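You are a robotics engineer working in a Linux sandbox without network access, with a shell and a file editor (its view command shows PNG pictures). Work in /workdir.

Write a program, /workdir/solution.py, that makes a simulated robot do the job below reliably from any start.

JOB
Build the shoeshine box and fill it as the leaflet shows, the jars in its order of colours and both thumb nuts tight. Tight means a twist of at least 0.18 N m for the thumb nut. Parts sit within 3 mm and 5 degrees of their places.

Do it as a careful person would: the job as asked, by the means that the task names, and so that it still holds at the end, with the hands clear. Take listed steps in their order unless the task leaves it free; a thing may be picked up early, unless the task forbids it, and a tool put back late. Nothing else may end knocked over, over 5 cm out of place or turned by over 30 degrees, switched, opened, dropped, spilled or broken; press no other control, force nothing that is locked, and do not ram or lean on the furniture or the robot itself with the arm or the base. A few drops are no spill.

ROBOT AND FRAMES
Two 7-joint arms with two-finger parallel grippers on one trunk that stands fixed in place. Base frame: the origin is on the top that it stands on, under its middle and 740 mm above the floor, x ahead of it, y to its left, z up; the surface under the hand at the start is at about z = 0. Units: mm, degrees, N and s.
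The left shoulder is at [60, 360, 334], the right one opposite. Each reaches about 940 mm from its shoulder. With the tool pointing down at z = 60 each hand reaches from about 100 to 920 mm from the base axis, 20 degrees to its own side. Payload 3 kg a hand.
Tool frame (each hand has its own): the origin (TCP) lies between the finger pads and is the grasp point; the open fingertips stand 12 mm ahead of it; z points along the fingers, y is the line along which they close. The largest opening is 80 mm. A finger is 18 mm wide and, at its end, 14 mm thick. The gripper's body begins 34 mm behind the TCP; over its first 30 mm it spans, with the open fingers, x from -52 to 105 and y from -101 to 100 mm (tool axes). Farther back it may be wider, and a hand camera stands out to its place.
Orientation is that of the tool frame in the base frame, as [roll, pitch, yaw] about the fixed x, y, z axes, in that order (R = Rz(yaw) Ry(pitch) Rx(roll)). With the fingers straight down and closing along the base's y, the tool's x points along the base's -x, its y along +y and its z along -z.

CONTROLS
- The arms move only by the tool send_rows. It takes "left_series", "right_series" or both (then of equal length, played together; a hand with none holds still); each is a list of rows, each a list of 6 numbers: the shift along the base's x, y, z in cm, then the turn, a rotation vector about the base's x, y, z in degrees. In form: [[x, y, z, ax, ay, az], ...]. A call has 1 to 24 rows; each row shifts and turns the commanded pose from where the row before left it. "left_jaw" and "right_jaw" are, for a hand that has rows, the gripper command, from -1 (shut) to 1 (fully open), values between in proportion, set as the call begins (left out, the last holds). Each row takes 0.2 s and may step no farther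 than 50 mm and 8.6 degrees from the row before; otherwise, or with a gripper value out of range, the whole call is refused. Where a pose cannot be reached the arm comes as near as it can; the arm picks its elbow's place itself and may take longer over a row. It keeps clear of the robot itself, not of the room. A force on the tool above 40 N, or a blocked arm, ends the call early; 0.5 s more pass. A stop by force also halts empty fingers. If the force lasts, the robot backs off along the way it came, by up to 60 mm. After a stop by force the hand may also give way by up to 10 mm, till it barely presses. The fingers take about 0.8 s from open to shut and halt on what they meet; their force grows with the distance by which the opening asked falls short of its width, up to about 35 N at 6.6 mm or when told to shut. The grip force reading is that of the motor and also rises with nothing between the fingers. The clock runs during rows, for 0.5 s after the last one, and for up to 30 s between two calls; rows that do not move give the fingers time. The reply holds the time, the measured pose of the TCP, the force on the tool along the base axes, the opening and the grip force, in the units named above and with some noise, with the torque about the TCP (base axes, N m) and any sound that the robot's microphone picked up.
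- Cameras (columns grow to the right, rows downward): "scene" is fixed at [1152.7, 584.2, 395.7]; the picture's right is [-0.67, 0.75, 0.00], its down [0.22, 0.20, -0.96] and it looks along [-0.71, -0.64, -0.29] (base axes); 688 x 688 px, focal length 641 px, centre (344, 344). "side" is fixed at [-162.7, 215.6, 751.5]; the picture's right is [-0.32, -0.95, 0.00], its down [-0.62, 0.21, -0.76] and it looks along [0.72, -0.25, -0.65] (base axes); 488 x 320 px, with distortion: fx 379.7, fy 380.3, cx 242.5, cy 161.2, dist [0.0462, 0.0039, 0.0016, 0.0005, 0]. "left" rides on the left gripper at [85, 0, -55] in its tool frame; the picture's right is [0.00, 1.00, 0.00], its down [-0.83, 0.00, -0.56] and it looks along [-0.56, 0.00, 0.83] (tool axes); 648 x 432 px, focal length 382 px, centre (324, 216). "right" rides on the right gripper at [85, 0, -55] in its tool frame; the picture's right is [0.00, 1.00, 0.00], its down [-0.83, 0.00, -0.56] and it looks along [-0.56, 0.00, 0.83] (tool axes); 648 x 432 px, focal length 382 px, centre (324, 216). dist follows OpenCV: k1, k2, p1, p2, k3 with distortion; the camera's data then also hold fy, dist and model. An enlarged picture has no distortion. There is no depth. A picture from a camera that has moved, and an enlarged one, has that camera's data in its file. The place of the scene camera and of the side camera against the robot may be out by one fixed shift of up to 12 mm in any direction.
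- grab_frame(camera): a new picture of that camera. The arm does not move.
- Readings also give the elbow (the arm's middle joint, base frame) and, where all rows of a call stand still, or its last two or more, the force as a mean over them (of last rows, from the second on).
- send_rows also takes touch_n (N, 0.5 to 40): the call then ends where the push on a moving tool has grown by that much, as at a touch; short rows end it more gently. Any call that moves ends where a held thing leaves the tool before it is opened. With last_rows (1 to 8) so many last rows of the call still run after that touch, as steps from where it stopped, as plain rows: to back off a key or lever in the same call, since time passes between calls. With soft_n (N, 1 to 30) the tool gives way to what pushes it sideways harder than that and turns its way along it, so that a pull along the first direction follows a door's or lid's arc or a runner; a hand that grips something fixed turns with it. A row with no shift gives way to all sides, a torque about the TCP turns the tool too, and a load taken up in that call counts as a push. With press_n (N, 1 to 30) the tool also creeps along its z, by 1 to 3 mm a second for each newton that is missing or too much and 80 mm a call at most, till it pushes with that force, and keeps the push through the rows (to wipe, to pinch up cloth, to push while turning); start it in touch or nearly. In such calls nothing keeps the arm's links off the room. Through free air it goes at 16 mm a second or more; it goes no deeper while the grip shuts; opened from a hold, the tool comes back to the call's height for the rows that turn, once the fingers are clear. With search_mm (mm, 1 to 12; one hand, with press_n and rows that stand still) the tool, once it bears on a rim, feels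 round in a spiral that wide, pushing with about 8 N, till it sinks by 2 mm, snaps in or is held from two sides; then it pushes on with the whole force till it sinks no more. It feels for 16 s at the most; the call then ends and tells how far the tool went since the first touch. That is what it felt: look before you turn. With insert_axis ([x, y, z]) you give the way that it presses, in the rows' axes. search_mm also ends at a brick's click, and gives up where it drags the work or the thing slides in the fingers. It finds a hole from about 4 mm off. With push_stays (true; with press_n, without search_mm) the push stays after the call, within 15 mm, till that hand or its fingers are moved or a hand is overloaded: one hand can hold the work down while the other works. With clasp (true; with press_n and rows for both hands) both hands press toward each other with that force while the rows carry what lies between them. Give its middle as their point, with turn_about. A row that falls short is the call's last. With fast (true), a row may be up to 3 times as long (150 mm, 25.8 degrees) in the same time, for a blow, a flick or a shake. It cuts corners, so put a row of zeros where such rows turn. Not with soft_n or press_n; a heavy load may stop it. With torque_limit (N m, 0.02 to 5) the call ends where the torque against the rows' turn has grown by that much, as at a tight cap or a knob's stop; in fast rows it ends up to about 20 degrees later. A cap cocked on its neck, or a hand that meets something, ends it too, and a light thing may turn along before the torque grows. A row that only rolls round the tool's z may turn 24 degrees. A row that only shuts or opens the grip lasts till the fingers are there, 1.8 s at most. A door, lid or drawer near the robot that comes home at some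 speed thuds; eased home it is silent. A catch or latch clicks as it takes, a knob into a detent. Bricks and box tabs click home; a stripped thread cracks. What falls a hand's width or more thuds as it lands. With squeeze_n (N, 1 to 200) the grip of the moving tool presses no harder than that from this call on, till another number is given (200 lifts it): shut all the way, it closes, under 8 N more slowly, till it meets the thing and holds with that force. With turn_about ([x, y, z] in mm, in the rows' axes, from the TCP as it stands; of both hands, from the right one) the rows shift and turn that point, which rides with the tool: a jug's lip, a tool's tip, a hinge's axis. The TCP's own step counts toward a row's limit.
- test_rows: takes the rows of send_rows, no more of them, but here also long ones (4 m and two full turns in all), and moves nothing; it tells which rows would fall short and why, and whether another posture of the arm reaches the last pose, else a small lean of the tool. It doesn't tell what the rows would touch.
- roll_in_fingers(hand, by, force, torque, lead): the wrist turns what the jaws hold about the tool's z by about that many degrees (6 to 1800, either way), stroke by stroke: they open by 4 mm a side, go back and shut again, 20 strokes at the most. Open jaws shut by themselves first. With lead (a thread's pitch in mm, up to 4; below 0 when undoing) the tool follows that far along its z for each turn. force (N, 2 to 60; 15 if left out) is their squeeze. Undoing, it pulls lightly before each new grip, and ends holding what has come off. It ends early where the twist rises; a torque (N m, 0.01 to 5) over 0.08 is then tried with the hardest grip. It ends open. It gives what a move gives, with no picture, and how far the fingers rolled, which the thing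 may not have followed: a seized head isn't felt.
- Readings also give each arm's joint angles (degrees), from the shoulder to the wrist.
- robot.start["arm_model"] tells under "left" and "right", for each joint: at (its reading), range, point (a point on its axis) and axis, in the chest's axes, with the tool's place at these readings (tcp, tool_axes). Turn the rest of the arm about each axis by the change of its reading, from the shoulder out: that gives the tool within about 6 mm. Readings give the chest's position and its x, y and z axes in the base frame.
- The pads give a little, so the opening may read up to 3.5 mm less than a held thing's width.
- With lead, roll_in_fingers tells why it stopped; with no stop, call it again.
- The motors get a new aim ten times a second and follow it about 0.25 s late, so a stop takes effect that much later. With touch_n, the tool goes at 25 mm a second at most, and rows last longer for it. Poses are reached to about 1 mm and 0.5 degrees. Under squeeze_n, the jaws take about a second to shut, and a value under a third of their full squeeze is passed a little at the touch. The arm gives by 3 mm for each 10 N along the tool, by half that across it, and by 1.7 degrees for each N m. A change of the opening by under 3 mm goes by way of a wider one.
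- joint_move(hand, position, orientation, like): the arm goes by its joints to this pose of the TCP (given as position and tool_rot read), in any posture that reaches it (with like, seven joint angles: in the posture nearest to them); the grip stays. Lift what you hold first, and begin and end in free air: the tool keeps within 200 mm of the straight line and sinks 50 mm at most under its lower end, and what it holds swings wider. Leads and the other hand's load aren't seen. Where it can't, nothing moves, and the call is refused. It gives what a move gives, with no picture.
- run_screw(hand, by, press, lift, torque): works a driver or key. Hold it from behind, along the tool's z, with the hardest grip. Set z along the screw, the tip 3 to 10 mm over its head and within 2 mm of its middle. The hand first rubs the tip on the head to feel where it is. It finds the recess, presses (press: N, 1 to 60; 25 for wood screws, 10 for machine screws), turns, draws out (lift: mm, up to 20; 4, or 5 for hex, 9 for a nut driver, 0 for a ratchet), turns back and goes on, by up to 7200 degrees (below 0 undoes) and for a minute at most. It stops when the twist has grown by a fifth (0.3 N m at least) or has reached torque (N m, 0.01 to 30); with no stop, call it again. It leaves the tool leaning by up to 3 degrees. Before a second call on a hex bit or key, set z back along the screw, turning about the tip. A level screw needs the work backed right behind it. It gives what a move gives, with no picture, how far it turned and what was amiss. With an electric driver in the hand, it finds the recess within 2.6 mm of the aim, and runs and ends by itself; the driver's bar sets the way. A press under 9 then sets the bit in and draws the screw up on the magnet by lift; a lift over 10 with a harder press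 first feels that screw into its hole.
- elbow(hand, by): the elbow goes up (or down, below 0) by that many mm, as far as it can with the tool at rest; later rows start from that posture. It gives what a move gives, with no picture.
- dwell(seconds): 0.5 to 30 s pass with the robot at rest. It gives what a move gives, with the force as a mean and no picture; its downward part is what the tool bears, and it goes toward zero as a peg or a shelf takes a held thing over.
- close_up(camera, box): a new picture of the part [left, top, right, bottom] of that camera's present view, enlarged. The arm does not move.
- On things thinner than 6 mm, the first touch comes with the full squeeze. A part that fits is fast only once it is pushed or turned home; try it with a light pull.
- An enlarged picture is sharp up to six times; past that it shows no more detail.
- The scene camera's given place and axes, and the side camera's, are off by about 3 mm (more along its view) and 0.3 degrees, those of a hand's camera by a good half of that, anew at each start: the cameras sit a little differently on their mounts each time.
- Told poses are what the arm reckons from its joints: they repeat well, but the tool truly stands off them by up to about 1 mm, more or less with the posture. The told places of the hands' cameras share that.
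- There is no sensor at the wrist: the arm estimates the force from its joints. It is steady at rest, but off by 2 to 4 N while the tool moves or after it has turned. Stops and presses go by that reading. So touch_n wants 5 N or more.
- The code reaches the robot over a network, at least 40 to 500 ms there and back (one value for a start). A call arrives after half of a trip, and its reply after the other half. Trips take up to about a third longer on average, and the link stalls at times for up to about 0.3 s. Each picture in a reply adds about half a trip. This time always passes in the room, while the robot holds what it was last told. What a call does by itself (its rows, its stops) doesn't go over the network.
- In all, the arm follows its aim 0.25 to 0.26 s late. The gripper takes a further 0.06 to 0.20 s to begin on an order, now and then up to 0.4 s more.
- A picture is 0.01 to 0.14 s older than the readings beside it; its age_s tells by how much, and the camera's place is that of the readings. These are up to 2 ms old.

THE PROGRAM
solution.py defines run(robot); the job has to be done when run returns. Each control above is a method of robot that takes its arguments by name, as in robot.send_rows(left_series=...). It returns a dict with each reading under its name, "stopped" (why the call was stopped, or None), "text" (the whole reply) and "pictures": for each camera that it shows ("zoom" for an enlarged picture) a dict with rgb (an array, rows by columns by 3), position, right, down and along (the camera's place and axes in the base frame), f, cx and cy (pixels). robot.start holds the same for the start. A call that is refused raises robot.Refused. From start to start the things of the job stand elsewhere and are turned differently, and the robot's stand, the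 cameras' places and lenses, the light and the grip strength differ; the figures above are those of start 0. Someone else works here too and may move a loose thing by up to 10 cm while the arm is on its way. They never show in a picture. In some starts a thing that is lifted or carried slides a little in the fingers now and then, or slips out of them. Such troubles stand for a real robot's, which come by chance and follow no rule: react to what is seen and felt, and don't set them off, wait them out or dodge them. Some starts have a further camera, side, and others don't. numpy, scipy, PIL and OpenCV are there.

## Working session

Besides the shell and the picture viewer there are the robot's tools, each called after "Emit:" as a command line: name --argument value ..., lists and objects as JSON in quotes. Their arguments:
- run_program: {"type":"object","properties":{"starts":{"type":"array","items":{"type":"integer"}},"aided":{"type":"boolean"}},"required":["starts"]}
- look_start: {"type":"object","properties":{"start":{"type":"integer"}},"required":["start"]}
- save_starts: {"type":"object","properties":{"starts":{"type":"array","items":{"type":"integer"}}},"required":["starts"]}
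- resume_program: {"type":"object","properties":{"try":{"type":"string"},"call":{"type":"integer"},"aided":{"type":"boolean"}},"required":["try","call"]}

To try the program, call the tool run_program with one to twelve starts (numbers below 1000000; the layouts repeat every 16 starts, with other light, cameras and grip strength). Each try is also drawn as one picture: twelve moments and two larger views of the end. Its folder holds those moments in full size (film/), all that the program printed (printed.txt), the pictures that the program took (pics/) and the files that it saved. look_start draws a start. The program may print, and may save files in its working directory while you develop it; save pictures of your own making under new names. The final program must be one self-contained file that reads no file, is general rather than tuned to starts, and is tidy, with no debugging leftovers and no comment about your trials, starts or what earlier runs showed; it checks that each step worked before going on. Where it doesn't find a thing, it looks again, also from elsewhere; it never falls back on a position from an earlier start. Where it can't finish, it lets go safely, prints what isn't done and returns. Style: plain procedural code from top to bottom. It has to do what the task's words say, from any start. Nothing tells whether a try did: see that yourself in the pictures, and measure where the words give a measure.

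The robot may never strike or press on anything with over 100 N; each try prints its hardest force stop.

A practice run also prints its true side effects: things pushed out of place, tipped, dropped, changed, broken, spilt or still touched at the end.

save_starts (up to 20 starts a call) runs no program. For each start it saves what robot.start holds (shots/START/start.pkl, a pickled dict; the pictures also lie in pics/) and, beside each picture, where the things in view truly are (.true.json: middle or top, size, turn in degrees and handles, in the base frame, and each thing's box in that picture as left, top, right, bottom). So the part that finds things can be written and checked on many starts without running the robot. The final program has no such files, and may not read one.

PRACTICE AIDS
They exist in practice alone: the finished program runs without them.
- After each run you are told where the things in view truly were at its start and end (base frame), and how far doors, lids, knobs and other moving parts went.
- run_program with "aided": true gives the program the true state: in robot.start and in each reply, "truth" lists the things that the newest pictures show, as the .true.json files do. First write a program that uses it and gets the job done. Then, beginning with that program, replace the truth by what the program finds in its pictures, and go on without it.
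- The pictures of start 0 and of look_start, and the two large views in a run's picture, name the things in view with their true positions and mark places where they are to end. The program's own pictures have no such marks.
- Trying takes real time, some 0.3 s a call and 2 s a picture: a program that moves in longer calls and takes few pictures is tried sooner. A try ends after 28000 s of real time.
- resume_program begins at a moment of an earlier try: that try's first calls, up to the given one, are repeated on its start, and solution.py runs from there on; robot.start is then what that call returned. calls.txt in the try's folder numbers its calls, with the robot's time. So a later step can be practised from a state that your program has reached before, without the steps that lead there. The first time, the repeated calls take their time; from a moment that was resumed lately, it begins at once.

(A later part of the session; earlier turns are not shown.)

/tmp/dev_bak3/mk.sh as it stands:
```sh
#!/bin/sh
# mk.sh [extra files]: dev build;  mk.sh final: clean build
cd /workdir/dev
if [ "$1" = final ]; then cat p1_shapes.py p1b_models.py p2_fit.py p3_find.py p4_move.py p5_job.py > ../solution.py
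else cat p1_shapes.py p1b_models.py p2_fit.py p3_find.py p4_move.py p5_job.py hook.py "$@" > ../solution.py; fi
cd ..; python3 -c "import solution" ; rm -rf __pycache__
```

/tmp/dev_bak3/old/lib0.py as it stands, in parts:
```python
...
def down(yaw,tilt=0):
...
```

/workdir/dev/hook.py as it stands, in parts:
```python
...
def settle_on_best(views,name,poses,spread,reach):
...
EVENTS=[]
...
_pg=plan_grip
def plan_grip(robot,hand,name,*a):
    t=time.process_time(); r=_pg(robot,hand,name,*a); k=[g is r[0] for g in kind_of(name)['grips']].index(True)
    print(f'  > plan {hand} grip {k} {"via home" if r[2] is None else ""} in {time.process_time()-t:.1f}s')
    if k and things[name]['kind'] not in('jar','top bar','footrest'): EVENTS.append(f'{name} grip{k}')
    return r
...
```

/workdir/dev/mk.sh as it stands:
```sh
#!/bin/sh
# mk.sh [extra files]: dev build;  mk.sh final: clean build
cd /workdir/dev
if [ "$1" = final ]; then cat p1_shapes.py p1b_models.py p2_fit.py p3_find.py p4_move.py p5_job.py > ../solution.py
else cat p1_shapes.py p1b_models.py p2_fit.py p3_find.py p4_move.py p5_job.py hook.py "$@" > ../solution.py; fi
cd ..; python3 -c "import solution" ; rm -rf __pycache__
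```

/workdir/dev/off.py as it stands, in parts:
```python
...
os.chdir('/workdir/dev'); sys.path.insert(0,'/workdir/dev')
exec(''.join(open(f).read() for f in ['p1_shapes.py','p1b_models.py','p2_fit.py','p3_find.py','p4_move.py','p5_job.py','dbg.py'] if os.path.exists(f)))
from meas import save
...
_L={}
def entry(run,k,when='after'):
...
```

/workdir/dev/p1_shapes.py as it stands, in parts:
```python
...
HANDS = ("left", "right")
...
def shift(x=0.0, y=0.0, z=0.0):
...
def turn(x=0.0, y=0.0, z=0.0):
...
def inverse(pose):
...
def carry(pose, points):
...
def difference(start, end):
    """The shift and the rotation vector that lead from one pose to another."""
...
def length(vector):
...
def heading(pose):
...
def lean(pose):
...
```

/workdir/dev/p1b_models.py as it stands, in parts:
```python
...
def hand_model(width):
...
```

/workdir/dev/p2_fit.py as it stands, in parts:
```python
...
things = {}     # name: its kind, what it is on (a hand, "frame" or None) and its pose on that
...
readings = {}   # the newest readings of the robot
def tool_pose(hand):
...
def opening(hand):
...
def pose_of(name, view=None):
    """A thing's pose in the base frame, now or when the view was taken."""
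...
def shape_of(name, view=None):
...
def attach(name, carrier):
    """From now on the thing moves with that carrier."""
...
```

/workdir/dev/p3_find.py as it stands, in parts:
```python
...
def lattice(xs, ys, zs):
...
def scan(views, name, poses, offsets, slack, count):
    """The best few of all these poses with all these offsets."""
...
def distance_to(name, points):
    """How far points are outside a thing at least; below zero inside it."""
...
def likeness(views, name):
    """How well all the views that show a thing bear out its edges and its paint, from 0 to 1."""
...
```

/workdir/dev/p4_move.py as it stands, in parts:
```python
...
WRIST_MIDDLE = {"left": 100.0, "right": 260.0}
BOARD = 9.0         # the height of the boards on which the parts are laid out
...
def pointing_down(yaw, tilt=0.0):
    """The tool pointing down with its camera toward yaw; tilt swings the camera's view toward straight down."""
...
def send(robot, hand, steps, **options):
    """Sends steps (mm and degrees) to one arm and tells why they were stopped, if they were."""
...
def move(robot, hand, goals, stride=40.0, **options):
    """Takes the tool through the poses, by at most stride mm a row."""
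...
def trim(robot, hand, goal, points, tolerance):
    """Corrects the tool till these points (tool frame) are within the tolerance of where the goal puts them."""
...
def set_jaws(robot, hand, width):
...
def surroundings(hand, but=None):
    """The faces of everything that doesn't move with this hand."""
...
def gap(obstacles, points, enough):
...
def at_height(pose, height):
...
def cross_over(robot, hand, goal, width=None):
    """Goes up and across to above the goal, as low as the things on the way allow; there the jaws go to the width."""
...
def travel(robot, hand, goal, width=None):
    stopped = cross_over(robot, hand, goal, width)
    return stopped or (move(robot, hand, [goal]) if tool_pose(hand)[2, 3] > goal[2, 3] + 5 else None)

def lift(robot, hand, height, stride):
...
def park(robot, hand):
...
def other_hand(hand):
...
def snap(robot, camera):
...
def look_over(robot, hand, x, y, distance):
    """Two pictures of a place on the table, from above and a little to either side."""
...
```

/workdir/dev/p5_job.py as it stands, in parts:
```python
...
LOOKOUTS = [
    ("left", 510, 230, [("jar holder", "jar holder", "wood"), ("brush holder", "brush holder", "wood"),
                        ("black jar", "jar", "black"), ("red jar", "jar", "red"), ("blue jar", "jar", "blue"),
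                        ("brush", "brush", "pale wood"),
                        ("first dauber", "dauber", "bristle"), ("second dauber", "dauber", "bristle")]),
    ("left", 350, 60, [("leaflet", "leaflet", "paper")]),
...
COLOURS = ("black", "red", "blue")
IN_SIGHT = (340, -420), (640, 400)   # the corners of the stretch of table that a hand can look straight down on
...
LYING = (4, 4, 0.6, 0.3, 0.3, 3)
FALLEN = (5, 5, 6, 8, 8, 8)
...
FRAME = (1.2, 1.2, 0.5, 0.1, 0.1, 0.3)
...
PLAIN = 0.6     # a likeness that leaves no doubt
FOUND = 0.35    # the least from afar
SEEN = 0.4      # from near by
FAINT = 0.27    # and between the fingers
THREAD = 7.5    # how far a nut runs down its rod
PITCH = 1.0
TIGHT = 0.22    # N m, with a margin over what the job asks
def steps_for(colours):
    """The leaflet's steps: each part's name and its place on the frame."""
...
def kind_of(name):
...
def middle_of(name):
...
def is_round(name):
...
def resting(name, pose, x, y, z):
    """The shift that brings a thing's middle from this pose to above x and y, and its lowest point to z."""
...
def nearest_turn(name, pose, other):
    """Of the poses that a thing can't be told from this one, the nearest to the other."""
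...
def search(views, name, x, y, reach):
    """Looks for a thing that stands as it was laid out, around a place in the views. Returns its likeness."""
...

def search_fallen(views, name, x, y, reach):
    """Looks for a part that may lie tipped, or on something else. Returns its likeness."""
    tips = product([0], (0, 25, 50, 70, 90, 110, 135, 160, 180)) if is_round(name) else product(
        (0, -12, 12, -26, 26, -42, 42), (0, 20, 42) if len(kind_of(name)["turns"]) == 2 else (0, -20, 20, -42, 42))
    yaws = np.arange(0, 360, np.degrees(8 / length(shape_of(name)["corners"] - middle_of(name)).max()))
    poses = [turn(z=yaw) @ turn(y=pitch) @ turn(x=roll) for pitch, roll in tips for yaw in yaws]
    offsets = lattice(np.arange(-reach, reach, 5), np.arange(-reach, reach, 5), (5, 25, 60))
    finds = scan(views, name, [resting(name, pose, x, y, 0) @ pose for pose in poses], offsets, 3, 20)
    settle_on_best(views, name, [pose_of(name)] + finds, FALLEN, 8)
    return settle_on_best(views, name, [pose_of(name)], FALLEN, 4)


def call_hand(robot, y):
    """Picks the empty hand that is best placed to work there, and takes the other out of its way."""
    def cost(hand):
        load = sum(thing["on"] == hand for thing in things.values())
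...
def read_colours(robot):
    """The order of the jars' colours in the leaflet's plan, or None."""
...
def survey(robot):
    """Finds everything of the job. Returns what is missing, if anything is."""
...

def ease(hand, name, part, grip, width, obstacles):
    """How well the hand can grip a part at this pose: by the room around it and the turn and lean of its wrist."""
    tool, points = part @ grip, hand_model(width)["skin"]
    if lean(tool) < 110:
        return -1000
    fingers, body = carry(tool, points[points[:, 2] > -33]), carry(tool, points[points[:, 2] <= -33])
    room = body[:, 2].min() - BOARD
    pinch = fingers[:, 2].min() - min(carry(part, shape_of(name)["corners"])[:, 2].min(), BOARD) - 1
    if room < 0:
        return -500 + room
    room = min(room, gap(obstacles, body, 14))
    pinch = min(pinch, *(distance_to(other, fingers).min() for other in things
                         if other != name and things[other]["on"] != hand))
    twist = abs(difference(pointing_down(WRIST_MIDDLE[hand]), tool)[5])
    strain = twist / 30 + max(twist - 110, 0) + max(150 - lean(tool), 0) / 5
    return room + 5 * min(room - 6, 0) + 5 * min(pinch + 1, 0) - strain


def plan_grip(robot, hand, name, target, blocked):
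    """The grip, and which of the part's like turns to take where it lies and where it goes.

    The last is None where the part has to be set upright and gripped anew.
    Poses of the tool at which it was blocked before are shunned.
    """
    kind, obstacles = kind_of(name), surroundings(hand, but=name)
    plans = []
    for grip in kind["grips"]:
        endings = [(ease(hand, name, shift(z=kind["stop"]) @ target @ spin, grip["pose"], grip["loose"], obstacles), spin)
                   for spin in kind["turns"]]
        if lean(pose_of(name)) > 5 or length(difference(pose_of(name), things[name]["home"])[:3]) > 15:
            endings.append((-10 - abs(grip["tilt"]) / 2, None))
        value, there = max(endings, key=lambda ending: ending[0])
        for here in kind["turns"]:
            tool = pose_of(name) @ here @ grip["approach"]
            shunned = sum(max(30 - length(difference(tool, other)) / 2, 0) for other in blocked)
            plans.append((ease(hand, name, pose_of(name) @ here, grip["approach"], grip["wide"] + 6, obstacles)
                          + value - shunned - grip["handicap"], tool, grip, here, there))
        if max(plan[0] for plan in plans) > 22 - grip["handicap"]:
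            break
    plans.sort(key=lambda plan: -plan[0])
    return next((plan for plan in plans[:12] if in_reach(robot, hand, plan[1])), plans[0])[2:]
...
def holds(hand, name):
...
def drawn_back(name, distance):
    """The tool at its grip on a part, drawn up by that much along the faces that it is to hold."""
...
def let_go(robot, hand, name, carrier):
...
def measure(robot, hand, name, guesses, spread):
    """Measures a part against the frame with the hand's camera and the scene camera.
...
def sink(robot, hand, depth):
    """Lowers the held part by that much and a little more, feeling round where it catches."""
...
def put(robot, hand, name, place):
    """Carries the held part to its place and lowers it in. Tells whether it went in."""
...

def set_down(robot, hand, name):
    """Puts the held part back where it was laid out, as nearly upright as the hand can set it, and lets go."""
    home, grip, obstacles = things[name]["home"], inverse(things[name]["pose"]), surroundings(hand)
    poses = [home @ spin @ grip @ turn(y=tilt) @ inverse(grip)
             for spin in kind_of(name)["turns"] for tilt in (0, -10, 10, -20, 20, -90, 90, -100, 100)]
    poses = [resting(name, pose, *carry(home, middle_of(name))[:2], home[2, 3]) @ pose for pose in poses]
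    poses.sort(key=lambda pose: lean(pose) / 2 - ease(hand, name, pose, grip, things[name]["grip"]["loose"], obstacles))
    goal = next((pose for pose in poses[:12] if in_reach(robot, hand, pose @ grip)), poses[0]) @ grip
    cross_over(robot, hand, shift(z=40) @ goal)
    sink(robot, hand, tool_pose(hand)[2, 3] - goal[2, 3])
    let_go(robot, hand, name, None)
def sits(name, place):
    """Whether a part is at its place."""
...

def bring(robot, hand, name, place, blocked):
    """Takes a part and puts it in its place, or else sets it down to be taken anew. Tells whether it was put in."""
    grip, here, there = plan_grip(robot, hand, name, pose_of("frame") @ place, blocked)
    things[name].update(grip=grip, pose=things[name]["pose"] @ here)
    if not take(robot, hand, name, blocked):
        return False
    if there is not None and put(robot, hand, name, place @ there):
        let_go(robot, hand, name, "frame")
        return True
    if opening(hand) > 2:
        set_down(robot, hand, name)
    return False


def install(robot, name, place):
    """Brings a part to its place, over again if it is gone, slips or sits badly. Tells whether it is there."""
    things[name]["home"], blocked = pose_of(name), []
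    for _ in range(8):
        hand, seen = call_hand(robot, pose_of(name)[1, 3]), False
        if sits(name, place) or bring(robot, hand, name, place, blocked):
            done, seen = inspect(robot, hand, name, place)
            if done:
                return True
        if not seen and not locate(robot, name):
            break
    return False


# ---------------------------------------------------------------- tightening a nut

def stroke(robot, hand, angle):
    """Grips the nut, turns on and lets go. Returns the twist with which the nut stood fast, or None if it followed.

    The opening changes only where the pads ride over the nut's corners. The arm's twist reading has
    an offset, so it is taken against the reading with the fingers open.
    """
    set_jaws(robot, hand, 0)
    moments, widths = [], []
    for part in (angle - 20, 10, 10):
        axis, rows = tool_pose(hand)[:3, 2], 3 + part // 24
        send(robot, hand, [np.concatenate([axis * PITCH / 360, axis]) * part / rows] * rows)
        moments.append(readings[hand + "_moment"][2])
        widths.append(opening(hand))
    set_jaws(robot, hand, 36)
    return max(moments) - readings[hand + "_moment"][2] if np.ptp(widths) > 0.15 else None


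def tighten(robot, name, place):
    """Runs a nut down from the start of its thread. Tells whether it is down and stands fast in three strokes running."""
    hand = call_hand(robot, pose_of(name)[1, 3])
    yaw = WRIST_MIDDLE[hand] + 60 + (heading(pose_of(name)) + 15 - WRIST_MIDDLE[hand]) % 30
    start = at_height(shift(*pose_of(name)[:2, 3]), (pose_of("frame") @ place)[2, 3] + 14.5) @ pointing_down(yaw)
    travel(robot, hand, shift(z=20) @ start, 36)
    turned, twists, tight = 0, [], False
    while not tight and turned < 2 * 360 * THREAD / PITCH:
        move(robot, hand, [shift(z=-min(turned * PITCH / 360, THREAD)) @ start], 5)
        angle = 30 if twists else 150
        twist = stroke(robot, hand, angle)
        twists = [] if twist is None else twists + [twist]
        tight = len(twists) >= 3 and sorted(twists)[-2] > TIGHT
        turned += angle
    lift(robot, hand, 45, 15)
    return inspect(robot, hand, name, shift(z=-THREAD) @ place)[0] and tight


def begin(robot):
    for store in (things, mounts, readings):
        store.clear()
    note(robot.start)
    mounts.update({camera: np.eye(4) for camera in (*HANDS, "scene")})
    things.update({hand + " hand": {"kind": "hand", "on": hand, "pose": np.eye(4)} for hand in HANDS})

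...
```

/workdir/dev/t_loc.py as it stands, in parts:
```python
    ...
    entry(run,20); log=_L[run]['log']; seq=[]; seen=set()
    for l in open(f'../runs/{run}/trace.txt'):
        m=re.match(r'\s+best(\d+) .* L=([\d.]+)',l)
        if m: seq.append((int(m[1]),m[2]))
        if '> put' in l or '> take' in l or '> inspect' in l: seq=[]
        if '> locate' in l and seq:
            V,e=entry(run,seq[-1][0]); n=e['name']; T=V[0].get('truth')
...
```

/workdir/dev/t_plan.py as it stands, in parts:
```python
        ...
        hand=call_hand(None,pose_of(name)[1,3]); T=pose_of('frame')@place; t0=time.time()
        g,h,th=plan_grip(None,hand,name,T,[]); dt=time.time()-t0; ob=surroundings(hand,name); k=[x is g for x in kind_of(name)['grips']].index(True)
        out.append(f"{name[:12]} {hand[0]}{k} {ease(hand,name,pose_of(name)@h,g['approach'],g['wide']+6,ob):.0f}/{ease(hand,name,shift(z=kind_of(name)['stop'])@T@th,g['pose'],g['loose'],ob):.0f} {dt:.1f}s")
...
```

```bash
cd /workdir/dev; cp -r /workdir/dev /tmp/dev_bak4; export OMP_NUM_THREADS=1 OPENBLAS_NUM_THREADS=1
python3 - <<'EOF'
from rep import *
redef('p5_job.py','search_fallen','''
def search_fallen(views, name, x, y, reach):
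    """Looks for a part that may lie tipped, or on something else. Returns its likeness."""
    if is_round(name):
        tips = product([0], (0, 25, 50, 70, 90, 110, 135))
    else:
        rolls = (0, 20, 42, 65, 90) if len(kind_of(name)["turns"]) == 2 else (0, -20, 20, -42, 42)
        tips = product((0, -12, 12, -26, 26, -42, 42), rolls)
    yaws = np.arange(0, 360, np.degrees(8 / length(shape_of(name)["corners"] - middle_of(name)).max()))
    poses = [turn(z=yaw) @ turn(y=pitch) @ turn(x=roll) for pitch, roll in tips for yaw in yaws]
    offsets = lattice(np.arange(-reach, reach, 5), np.arange(-reach, reach, 5), (5, 25, 60))
    finds = scan(views, name, [resting(name, pose, x, y, 0) @ pose for pose in poses], offsets, 3, 20)
    settle_on_best(views, name, [pose_of(name)] + finds, FALLEN, 8)
    return settle_on_best(views, name, [pose_of(name)], FALLEN, 4)
''')
redef('p5_job.py','locate','''
def look_for(robot, name, x, y):
    """Tells whether a thing stands near this place or, on a closer look, lies there."""
    hand = call_hand(robot, y)
    views = look_over(robot, hand, x, y, 420)
    score, standing = search(views, name, x, y, 180), pose_of(name)
    if score < PLAIN and kind_of(name)["grips"] and search_fallen(views, name, x, y, 170) > max(score + 0.1, FOUND):
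        x, y, _ = carry(pose_of(name), middle_of(name))
        views = look_over(robot, hand, *np.clip((x, y), *IN_SIGHT), 310) + views
        if search_fallen(views, name, x, y, 25) > SEEN:
            return True
    things[name]["pose"] = standing
    return score > FOUND


def locate(robot, name):
    """Looks for a thing where it was last, then around there, then over the rest of the table."""
    attach(name, None)
    last = pose_of(name)
    places = [last[:2, 3] + step for step in ((0, 0), (0, 130), (0, -130))] + [lookout[1:3] for lookout in LOOKOUTS]
    for x, y in np.clip(places, *IN_SIGHT):
        if look_for(robot, name, x, y):
            things[name]["pose"] = nearest_turn(name, pose_of(name), last)
            return True
        things[name]["pose"] = last
    return False
''')
redef('p5_job.py','ease','''
def ease(hand, name, part, grip, width, obstacles):
    """How well the hand can come down on a part at this pose: by the room on its way and the strain on its wrist."""
    tool, points = part @ grip, hand_model(width)["skin"]
    twist, tip = abs(difference(pointing_down(WRIST_MIDDLE[hand]), tool)[5]), max(150 - lean(tool), 0)
    if twist + 3 * tip > 150:
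        return -np.inf
    fingers, body = carry(tool, points[points[:, 2] > -33]), carry(tool, points[points[:, 2] <= -33])
    room = min(body[:, 2].min() - BOARD, gap(obstacles, body, 14))
    if room < 2 or gap(obstacles, body[::7] + lattice((0,), (0,), range(10, 160, 10))[:, None], 2) < 2:
        return -np.inf
    pinch = fingers[:, 2].min() - min(carry(part, shape_of(name)["corners"])[:, 2].min(), BOARD) - 1
    pinch = min(pinch, *(distance_to(other, fingers).min() for other in things
                         if other != name and things[other]["on"] != hand))
    return room + 5 * min(room - 6, 0) + 5 * min(pinch + 1, 0) - twist / 30 - max(twist - 110, 0) - tip / 5


def plan_ending(hand, name, grip, target, obstacles):
    """How well a part in this grip can be let go, and in which of its like turns; None stands for setting it down."""
    kind = kind_of(name)
    value, spin = max(((ease(hand, name, shift(z=kind["stop"]) @ target @ spin, grip["pose"], grip["loose"], obstacles),
                        spin) for spin in kind["turns"]), key=lambda ending: ending[0])
    if value > -15 or length(difference(pose_of(name), things[name]["home"])[:5]) < 10:
        return value, spin
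    return ways_home(hand, name, grip["pose"], grip["loose"], obstacles)[0][0] - 25, None


def ways_home(hand, name, grip, width, obstacles):
    """Poses of the tool that set a part where it was laid out, with their worth, the best first.

    Upright is best. A part that has to be laid down should point the way from which it can be set upright next time.
    """
    home, ways = things[name]["home"], []
    for spin in kind_of(name)["turns"][::2 if is_round(name) else 1]:
        for tilt in (0, -12, 12, -24, 24, -90, 90):
            pose = home @ spin @ grip @ turn(y=tilt) @ inverse(grip)
            pose = resting(name, pose, *carry(home, middle_of(name))[:2], home[2, 3]) @ pose
            handy = 15 * pose[:3, 2] @ pointing_down(WRIST_MIDDLE[hand])[:3, 0]
            ways.append((ease(hand, name, pose, grip, width, obstacles) - lean(pose) / 2 + handy, pose @ grip))
    return sorted(ways, key=lambda way: -way[0])
''')
redef('p5_job.py','plan_grip','''
def plan_grip(robot, hand, name, target, blocked):
    """The grip, and which of the part's like turns to take where it lies and where it goes; None if there is no way.

    Poses of the tool at which it was blocked before are shunned.
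    """
    kind, obstacles = kind_of(name), surroundings(hand, but=name)
    plans = []
    for grip in kind["grips"]:
        values = [ease(hand, name, pose_of(name) @ spin, grip["approach"], grip["wide"] + 6, obstacles)
                  for spin in kind["turns"]]
        if np.isfinite(max(values)):
            ending, there = plan_ending(hand, name, grip, target, obstacles)
            for value, here in zip(values, kind["turns"]):
                tool = pose_of(name) @ here @ grip["approach"]
                shunned = sum(max(30 - length(difference(tool, other)) / 2, 0) for other in blocked)
                plans.append((value + ending - shunned - grip["handicap"], tool, (grip, here, there)))
        if any(plan[0] > 22 - grip["handicap"] for plan in plans):
            break
    plans.sort(key=lambda plan: -plan[0])
    return next((plan for value, tool, plan in plans[:12] if np.isfinite(value) and in_reach(robot, hand, tool)), None)
''')
redef('p5_job.py','take','''
def close_in(robot, hand, name):
    """Brings the open fingers to just over a part and measures it from two sides. Tells whether it was seen there."""
    grip = things[name]["grip"]
    level = lean(pose_of(name)) < 1 and abs(pose_of(name)[2, 3] - kind_of(name)["rest"]) < 2
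    cross_over(robot, hand, shift(z=130) @ pose_of(name) @ grip["approach"] @ shift(y=40), grip["wide"])
    views = [snap(robot, hand)]
    stopped = travel(robot, hand, drawn_back(name, 45))
    views.append(snap(robot, hand))
    guesses = [shift(*guess) @ pose_of(name) for guess in lattice((0, -5, 5), (0, -5, 5), (0,))]
    spread, least = (LYING, SEEN) if level else (FALLEN, FAINT)
    return settle_on_best(views, name, guesses, spread, 6) > least and not stopped


def take(robot, hand, name, blocked):
    """Grips a part and lifts it. Tells whether it is in the hand and has come free."""
    if not close_in(robot, hand, name):
        return False
    goal = drawn_back(name, 0)
    move(robot, hand, [drawn_back(name, 25), goal], 5, touch_n=10)
    if length(difference(tool_pose(hand), goal)) > 4:
        blocked.append(goal)
    elif settle_on_best([snap(robot, hand)], name, [pose_of(name)], LYING, 4) > FAINT:
        trim(robot, hand, goal, lattice((-30, 30), (0,), (0,)), 1.2)
        set_jaws(robot, hand, 0)
        if holds(hand, name):
            things[name].update(on=hand, pose=inverse(things[name]["grip"]["pose"]))
            lift(robot, hand, 30, 8)
            if readings[hand + "_ft_force"][2] < -HEAVIEST:
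                move(robot, hand, [goal], 4)
            elif holds(hand, name):
                return True
        else:
            blocked.append(goal)
    let_go(robot, hand, name, None)
    return False
''')
redef('p5_job.py','set_down','''
def set_down(robot, hand, name):
    """Puts the held part back where it was laid out, as nearly upright as the hand can set it, and lets go."""
    ways = ways_home(hand, name, inverse(things[name]["pose"]), things[name]["grip"]["loose"], surroundings(hand))
    goal = next((tool for _, tool in ways[:12] if in_reach(robot, hand, tool)), ways[0][1])
    cross_over(robot, hand, shift(z=40) @ goal)
    if opening(hand) > 2:
        sink(robot, hand, tool_pose(hand)[2, 3] - goal[2, 3])
    let_go(robot, hand, name, None)
''')
redef('p5_job.py','bring','''
def bring(robot, hand, name, place, blocked):
    """Takes a part and puts it in its place, or else sets it down to be taken anew. Tells whether it was put in."""
    plan = plan_grip(robot, hand, name, pose_of("frame") @ place, blocked)
    if not plan:
        return False
    grip, here, there = plan
    things[name].update(grip=grip, pose=things[name]["pose"] @ here)
    if not take(robot, hand, name, blocked):
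        return False
    if there is not None and put(robot, hand, name, place @ there):
        let_go(robot, hand, name, "frame")
        return True
    if opening(hand) > 2:
        set_down(robot, hand, name)
    return False
''')
rep('p5_job.py','THREAD = 7.5 ','HEAVIEST = 11   # N; a part that pulls harder than this is caught in something\nTHREAD = 7.5 ')
rep('p4_move.py','(move(robot, hand, [goal]) if tool_pose','(move(robot, hand, [goal], 20) if tool_pose')
EOF
sed -i "s/g,h,th=plan_grip/g,h,th=plan_grip/" t_plan.py; python3 t_plan.py | head -3
```

```text
49 jar holder l0 14/14 0.1s | brush holder l0 -3/14 0.2s | black jar l0 14/4 0.9s | red jar l0 12/14 0.5s | blue jar l1 14/8 1.0s | brush l0 11/14 0.1s | first dauber l0 14/9 0.4s | second daube l0 14/13 0.3s | first end pa r0 14/10 0.1s | second end p r0 14/10 0.1s | first side p r0 14/9 0.1s | second side  r0 14/11 0.0s | top bar r1 14/14 0.1s | first nut r0 13/14 0.3s | second nut r0 14/14 0.3s | footrest r1 14/14 0.0s
50 jar holder l0 14/14 0.1s | brush holder l0 -3/14 0.1s | black jar l0 14/4 0.9s | red jar l0 12/14 0.6s | blue jar l1 13/8 1.1s | brush l0 11/14 0.0s | first dauber l0 14/9 0.4s | second daube l0 14/13 0.3s | first end pa r0 14/10 0.0s | second end p r0 14/10 0.1s | first side p r0 14/9 0.0s | second side  r0 14/11 0.0s | top bar r1 14/14 0.1s | first nut r0 14/14 0.3s | second nut r0 14/14 0.3s | footrest r1 14/14 0.0s
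51 jar holder l0 14/13 0.0s | brush holder l0 -3/13 0.2s | black jar l0 14/4 0.9s | red jar l0 12/13 0.6s | blue jar l1 13/8 1.1s | brush l0 11/13 0.1s | first dauber l0 14/9 0.5s | second daube l0 14/12 0.3s | first end pa r0 14/10 0.1s | second end p r0 14/10 0.1s | first side p r0 14/9 0.0s | second side  r0 14/12 0.0s | top bar r1 14/14 0.1s | first nut r0 14/14 0.3s | second nut r0 13/14 0.3s | footrest r1 14/14 0.0s
```

```bash
cd /workdir/dev; export OMP_NUM_THREADS=1 OPENBLAS_NUM_THREADS=1; cat > t_replan.py <<'EOF'
exec(open('off.py').read())
import re
in_reach=lambda *a:True
for run in sys.argv[1:]:
    run=os.path.basename(run)
    try: entry(run,20)
    except Exception: continue
    St=_L[run]['states']; k=None; loc=False; seen=set(); out=[]
    L=open(f'../runs/{run}/trace.txt').readlines()
    for i,l in enumerate(L):
        m=re.match(r'\s+best(\d+) ',l)
        if m: k=int(m[1])
        if l.startswith('=='): name=l[3:].split(' after')[0]; loc=False
        if '> locate' in l and 'frame' not in l: loc=True
        m=re.match(r'\s+> plan (\w+) grip (\d+)',l)
        if m and loc:
            entry(run,k); hand=m[1]; things[name]['home']=St[name][1][0][name]['pose']
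            key=(name,tuple(np.round(pose_of(name)[:3,3]/15)))
            if key in seen: continue
            seen.add(key)
            place=dict(steps_for(COLOURS))[name]; t0=time.time()
            p=plan_grip(None,hand,name,pose_of('frame')@place,[])
            ok=next(x for x in L[i:] if '> take' in x).strip()[-4:]=='True'
            g=p and [x is p[0] for x in kind_of(name)['grips']].index(True)
            if g!=int(m[2]) or not ok or p[2] is None: out.append(f"{name[-10:]}@{k} lean{lean(pose_of(name)):.0f} {m[2]}{'+' if ok else '-'}→{g}{'h' if p and p[2] is None else ''} {time.time()-t0:.0f}s")
    if out: print(run,' | '.join(out),flush=True)
EOF
(python3 t_replan.py ../runs/01[4-7]_* ../runs/024* > /tmp/a.txt 2>&1 &  python3 t_replan.py ../runs/025* > /tmp/b.txt 2>&1; wait); cat /tmp/a.txt /tmp/b.txt
```

```text
014_start19 blue jar@65 lean0 1+→0 1s
014_start20 ush holder@35 lean0 1-→1 0s | ush holder@39 lean1 0-→0 0s | ush holder@41 lean1 1+→0 0s |  end panel@144 lean1 0-→0 0s | side panel@161 lean2 0-→0 0s
014_start21 side panel@174 lean0 0-→4 0s | side panel@176 lean0 0+→7 0s
015_start21 side panel@221 lean0 0-→0 0s | side panel@223 lean0 0-→7 0s | side panel@225 lean0 0+→7 0s
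015_start27 side panel@213 lean0 0-→4 0s
016_start32 side panel@249 lean0 0-→1 0s
016_start35 top bar@261 lean0 2-→3 0s | top bar@263 lean0 0-→2 0s
017_start48 brush@110 lean0 16+→19 1s
025_start1 rst dauber@156 lean90 15+→15h 1s | side panel@338 lean19 2-→11h 0s | side panel@369 lean18 2+→11h 0s | top bar@478 lean7 4+→None 0s | top bar@532 lean27 1-→1 0s
025_start2  end panel@254 lean71 5-→None 0s |  end panel@270 lean68 5-→None 0s |  end panel@289 lean21 0-→None 0s |  end panel@310 lean20 0-→None 0s
025_start3 red jar@101 lean90 15-→None 2s | red jar@114 lean91 15+→14h 3s | blue jar@146 lean178 7-→None 3s | blue jar@153 lean177 7-→None 3s | brush@202 lean80 13-→None 0s | brush@208 lean80 22-→None 0s | rst dauber@256 lean116 1+→None 0s | ond dauber@288 lean87 15-→None 1s | ond dauber@294 lean85 4+→None 1s | ond dauber@389 lean88 4-→None 0s | ond dauber@413 lean87 15-→None 0s | side panel@508 lean14 0-→0 0s | side panel@514 lean13 1-→0 0s | side panel@520 lean18 3-→1 0s | side panel@558 lean88 10-→None 0s | top bar@615 lean0 2-→1 0s
025_start4 red jar@95 lean180 6-→34h 2s | blue jar@126 lean176 6+→None 3s | blue jar@133 lean90 10+→29h 3s | blue jar@140 lean90 12+→10h 2s | blue jar@168 lean90 12+→10h 2s | rst dauber@207 lean85 3-→None 1s | ond dauber@256 lean85 3-→None 1s | ond dauber@274 lean85 14-→None 1s |  end panel@331 lean55 5-→5h 0s |  end panel@397 lean58 0-→None 0s | side panel@420 lean52 8-→None 0s | side panel@426 lean63 11-→None 0s | side panel@437 lean70 11-→None 0s | top bar@502 lean0 6+→2 0s | top bar@568 lean27 2-→2 0s
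```

```bash
cd /workdir/dev; export OMP_NUM_THREADS=1 OPENBLAS_NUM_THREADS=1; cat > /tmp/t.py <<'EOF'
exec(open('/workdir/dev/off.py').read())
in_reach=lambda *a:True
import collections
def why(hand,name,part,grip,width):
    tool, points = part @ grip, hand_model(width)["skin"]
    twist, tip = abs(difference(pointing_down(WRIST_MIDDLE[hand]), tool)[5]), max(150 - lean(tool), 0)
    if twist+3*tip>150: return 'wrist'
    P=points[points[:, 2] <= -33]; body=carry(tool, P)
    if body[:,2].min()<11: return 'floor'
    for o in things:
        if o!=name and things[o]['on']!=hand:
            T=cKDTree(carry(pose_of(o),shape_of(o)['skin']))
            if gap(T,body,14)<2: return o+('-wrist' if P[T.query(body)[0]<2][:,2].max()<-100 else '')
            if gap(T,body[::7] + lattice((0,), (0,), range(10, 160, 10))[:, None], 2) < 2: return o+' way'
    return 'ok'
for run,k,hand in (('025_start1',338,'right'),('025_start3',101,'left'),('025_start3',294,'left'),('025_start3',389,'left'),('025_start4',140,'left')):
    V,e=entry(run,k); name=e['name']; K=kind_of(name); things[name]['home']=_L[run]['states'][name][1][0][name]['pose']
    print(name,carry(pose_of(name),middle_of(name)),pose_of(name)[:3,2],collections.Counter(why(hand,name,pose_of(name)@s,g['approach'],g['wide']+6) for g in K['grips'] for s in K['turns']))
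    if k==338: print([why(hand,name,pose_of(name)@s,g['approach'],g['wide']+6) for g in K['grips'][:7] for s in K['turns']])
    place=dict(steps_for(COLOURS))[name]
    if k==140:
      for _ in range(3):
        g,h,t=plan_grip(None,hand,name,pose_of('frame')@place,[]); print('tilt',g['tilt'],t is None)
        w=ways_home(hand,name,g['pose'],g['loose'],surroundings(hand,name))[0]; things[name]['pose']=w[1]@inverse(g['pose']); print(w[0],lean(w[1]),lean(pose_of(name)),pose_of(name)[:3,2])
print(pose_of('leaflet')[:3,3],heading(pose_of('leaflet')))
EOF
python3 /tmp/t.py
```

```text
first side panel [ 419.64 -207.8    61.52] [-0.21 -0.24  0.95] Counter({'wrist': 19, 'second end panel': 8, 'frame': 7, 'frame way': 1, 'ok': 1, 'second end panel way': 1, 'second end panel-wrist': 1})
['second end panel', 'wrist', 'second end panel', 'wrist', 'second end panel', 'wrist', 'frame', 'wrist', 'frame', 'wrist', 'frame way', 'wrist', 'frame', 'wrist']
red jar [299.16  -7.06  23.05] [-0.14 -0.99  0.01] Counter({'wrist': 791, 'floor': 99, 'leaflet': 22})
second dauber [ 297.51 -116.31   10.25] [-0.86  0.51  0.09] Counter({'wrist': 341, 'floor': 54, 'leaflet': 13})
second dauber [452.59  94.41  18.69] [ 0.72 -0.69  0.04] Counter({'wrist': 348, 'floor': 44, 'brush': 9, 'brush holder': 4, 'jar holder': 2, 'blue jar': 1})
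blue jar [469.25 131.16  31.91] [ 0.22 -0.98 -0.01] Counter({'wrist': 783, 'floor': 102, 'ok': 11, 'brush': 10, 'frame-wrist': 3, 'frame': 3})
tilt -95 True
-45.190614934431665 175.0 89.99999999999999 [-0.31 -0.95  0.  ]
tilt -95 True
-45.190614934431665 175.0 89.99999999999999 [-0.31 -0.95  0.  ]
tilt -95 True
-45.190614934431665 175.0 89.99999999999999 [-0.31 -0.95  0.  ]
[276.33 -15.15   3.79] 85.61204330541811
```

```bash
cd /workdir/dev; export OMP_NUM_THREADS=1 OPENBLAS_NUM_THREADS=1
python3 - <<'EOF'
from rep import *
redef('p5_job.py','bring','''
def choose_hand(robot, name, place, blocked):
    """The hand that can take a part to its place, and its plan, which is None if neither can."""
    hand = call_hand(robot, pose_of(name)[1, 3])
    plan = plan_grip(robot, hand, name, pose_of("frame") @ place, blocked)
    if plan:
        return hand, plan
    park(robot, hand)
    return other_hand(hand), plan_grip(robot, other_hand(hand), name, pose_of("frame") @ place, blocked)


def bring(robot, hand, name, place, plan, blocked):
    """Takes a part and puts it in its place, or else sets it down to be taken anew. Tells whether it was put in."""
    grip, here, there = plan
    things[name].update(grip=grip, pose=things[name]["pose"] @ here)
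    if not take(robot, hand, name, blocked):
        return False
    if there is not None and put(robot, hand, name, place @ there):
        let_go(robot, hand, name, "frame")
        return True
    if opening(hand) > 2:
        set_down(robot, hand, name)
    return False
''')
redef('p5_job.py','install','''
def install(robot, name, place):
    """Brings a part to its place, over again if it is gone, slips or sits badly. Tells whether it is there.

    In between it is set down at its home: where it was laid out or, for a jar, in the room that a holder has left.
    """
    things[name]["home"] = things["brush holder"]["home"] if things[name]["kind"] == "jar" else pose_of(name)
    blocked = []
    for _ in range(8):
        hand, plan = choose_hand(robot, name, place, blocked)
        if not plan:
            return False
        done = seen = False
        if sits(name, place) or bring(robot, hand, name, place, plan, blocked):
            done, seen = inspect(robot, hand, name, place)
        if done or not (seen or locate(robot, name)):
            return done
    return False
''')
redef('p5_job.py','stroke','''
def stroke(robot, hand, angle):
    """Turns the gripped nut on and lets go. Returns the twist with which it stood fast, or None if it followed.

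    The opening changes only where the pads ride over the nut's corners. The arm's twist reading has
    an offset, so it is taken against the reading with the fingers open.
    """
    moments, widths = [], []
    for part in (angle - 20, 10, 10):
        axis, rows = tool_pose(hand)[:3, 2], 3 + part // 24
        send(robot, hand, [np.concatenate([axis * PITCH / 360, axis]) * part / rows] * rows)
        moments.append(readings[hand + "_moment"][2])
        widths.append(opening(hand))
    set_jaws(robot, hand, 36)
    return max(moments) - readings[hand + "_moment"][2] if np.ptp(widths) > 0.15 else None
''')
redef('p5_job.py','tighten','''
def tighten(robot, name, place):
    """Runs a nut down from the start of its thread. Tells whether it is down and stands fast in three strokes running."""
    hand = call_hand(robot, pose_of(name)[1, 3])
    yaw = WRIST_MIDDLE[hand] + 60 + (heading(pose_of(name)) + 15 - WRIST_MIDDLE[hand]) % 30
    start = at_height(shift(*pose_of(name)[:2, 3]), (pose_of("frame") @ place)[2, 3] + 14.5) @ pointing_down(yaw)
    travel(robot, hand, shift(z=20) @ start, 36)
    turned, twists, tight = 0, [], False
    while not tight and turned < 2 * 360 * THREAD / PITCH and len(twists) < 12:
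        move(robot, hand, [shift(z=-min(turned * PITCH / 360, THREAD)) @ start], 5)
        set_jaws(robot, hand, 0)
        if not holds(hand, name):
            break
        angle = 30 if twists else 150
        twist = stroke(robot, hand, angle)
        twists = [] if twist is None else twists + [twist]
        tight = len(twists) >= 3 and sorted(twists)[-2] > TIGHT
        turned += angle
    let_go(robot, hand, name, "frame")
    return inspect(robot, hand, name, shift(z=-THREAD) @ place)[0] and tight


# ---------------------------------------------------------------- the job
''')
redef('p5_job.py','run','''
def measure_frame(robot):
    """Measures the bare frame from near by. Tells whether it was found."""
    for _ in range(2):
        park(robot, "right")
        above = shift(*pose_of("frame")[:2, 3], 190) @ pointing_down(WRIST_MIDDLE["left"]) @ shift(x=40)
        travel(robot, "left", above, 80)
        if measure(robot, "left", "frame", [], FRAME) is not None:
            return True
        locate(robot, "frame")
    return False


def build(robot):
    """Takes the leaflet's steps in their order. Returns what isn't done, if anything."""
    missing = survey(robot)
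    if missing:
        return f"anything, as the {missing} wasn't found"
    colours = read_colours(robot)
    if not colours:
        return "anything, as the leaflet couldn't be read"
    if not measure_frame(robot):
        return "anything, as the frame couldn't be measured"
    steps = steps_for(colours)
    for count, (name, place) in enumerate(steps):
        later = "".join(", the " + step[0] for step in steps[count + 1:])
        if not install(robot, name, place):
            return f"the {name}{later}"
        if things[name]["kind"] == "nut" and not (tighten(robot, name, place) or tighten(robot, name, place)):
            return f"tightening the {name}{later}"
    return None


def clear_hands(robot):
    for name in things:
        if things[name]["on"] in HANDS and things[name]["kind"] != "hand":
            set_down(robot, things[name]["on"], name)
    for hand in HANDS:
        park(robot, hand)


def run(robot):
    begin(robot)
    try:
        undone = build(robot)
    except robot.Refused as refusal:
        undone = f"the rest of the job, as a call was refused: {refusal}"
    clear_hands(robot)
    print(f"Not done: {undone}." if undone else "The box is built and filled, and both nuts are tight.")
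''')
rep('p5_job.py','# ---------------------------------------------------------------- the job\n\n\n','# ---------------------------------------------------------------- the job\n\n')
rep('hook.py',"r=_pg(robot,hand,name,*a); k=","r=_pg(robot,hand,name,*a)\n    if not r: print('  > plan',hand,'NONE'); EVENTS.append(name+' noplan'); return r\n    k=")
EOF
tail -c 200 p5_job.py | cat -A | tail -4; ./mk.sh
```

```text
    clear_hands(robot)$
    print(f"Not done: {undone}." if undone else "The box is built and filled, and both nuts are tight.")$
$
$
```

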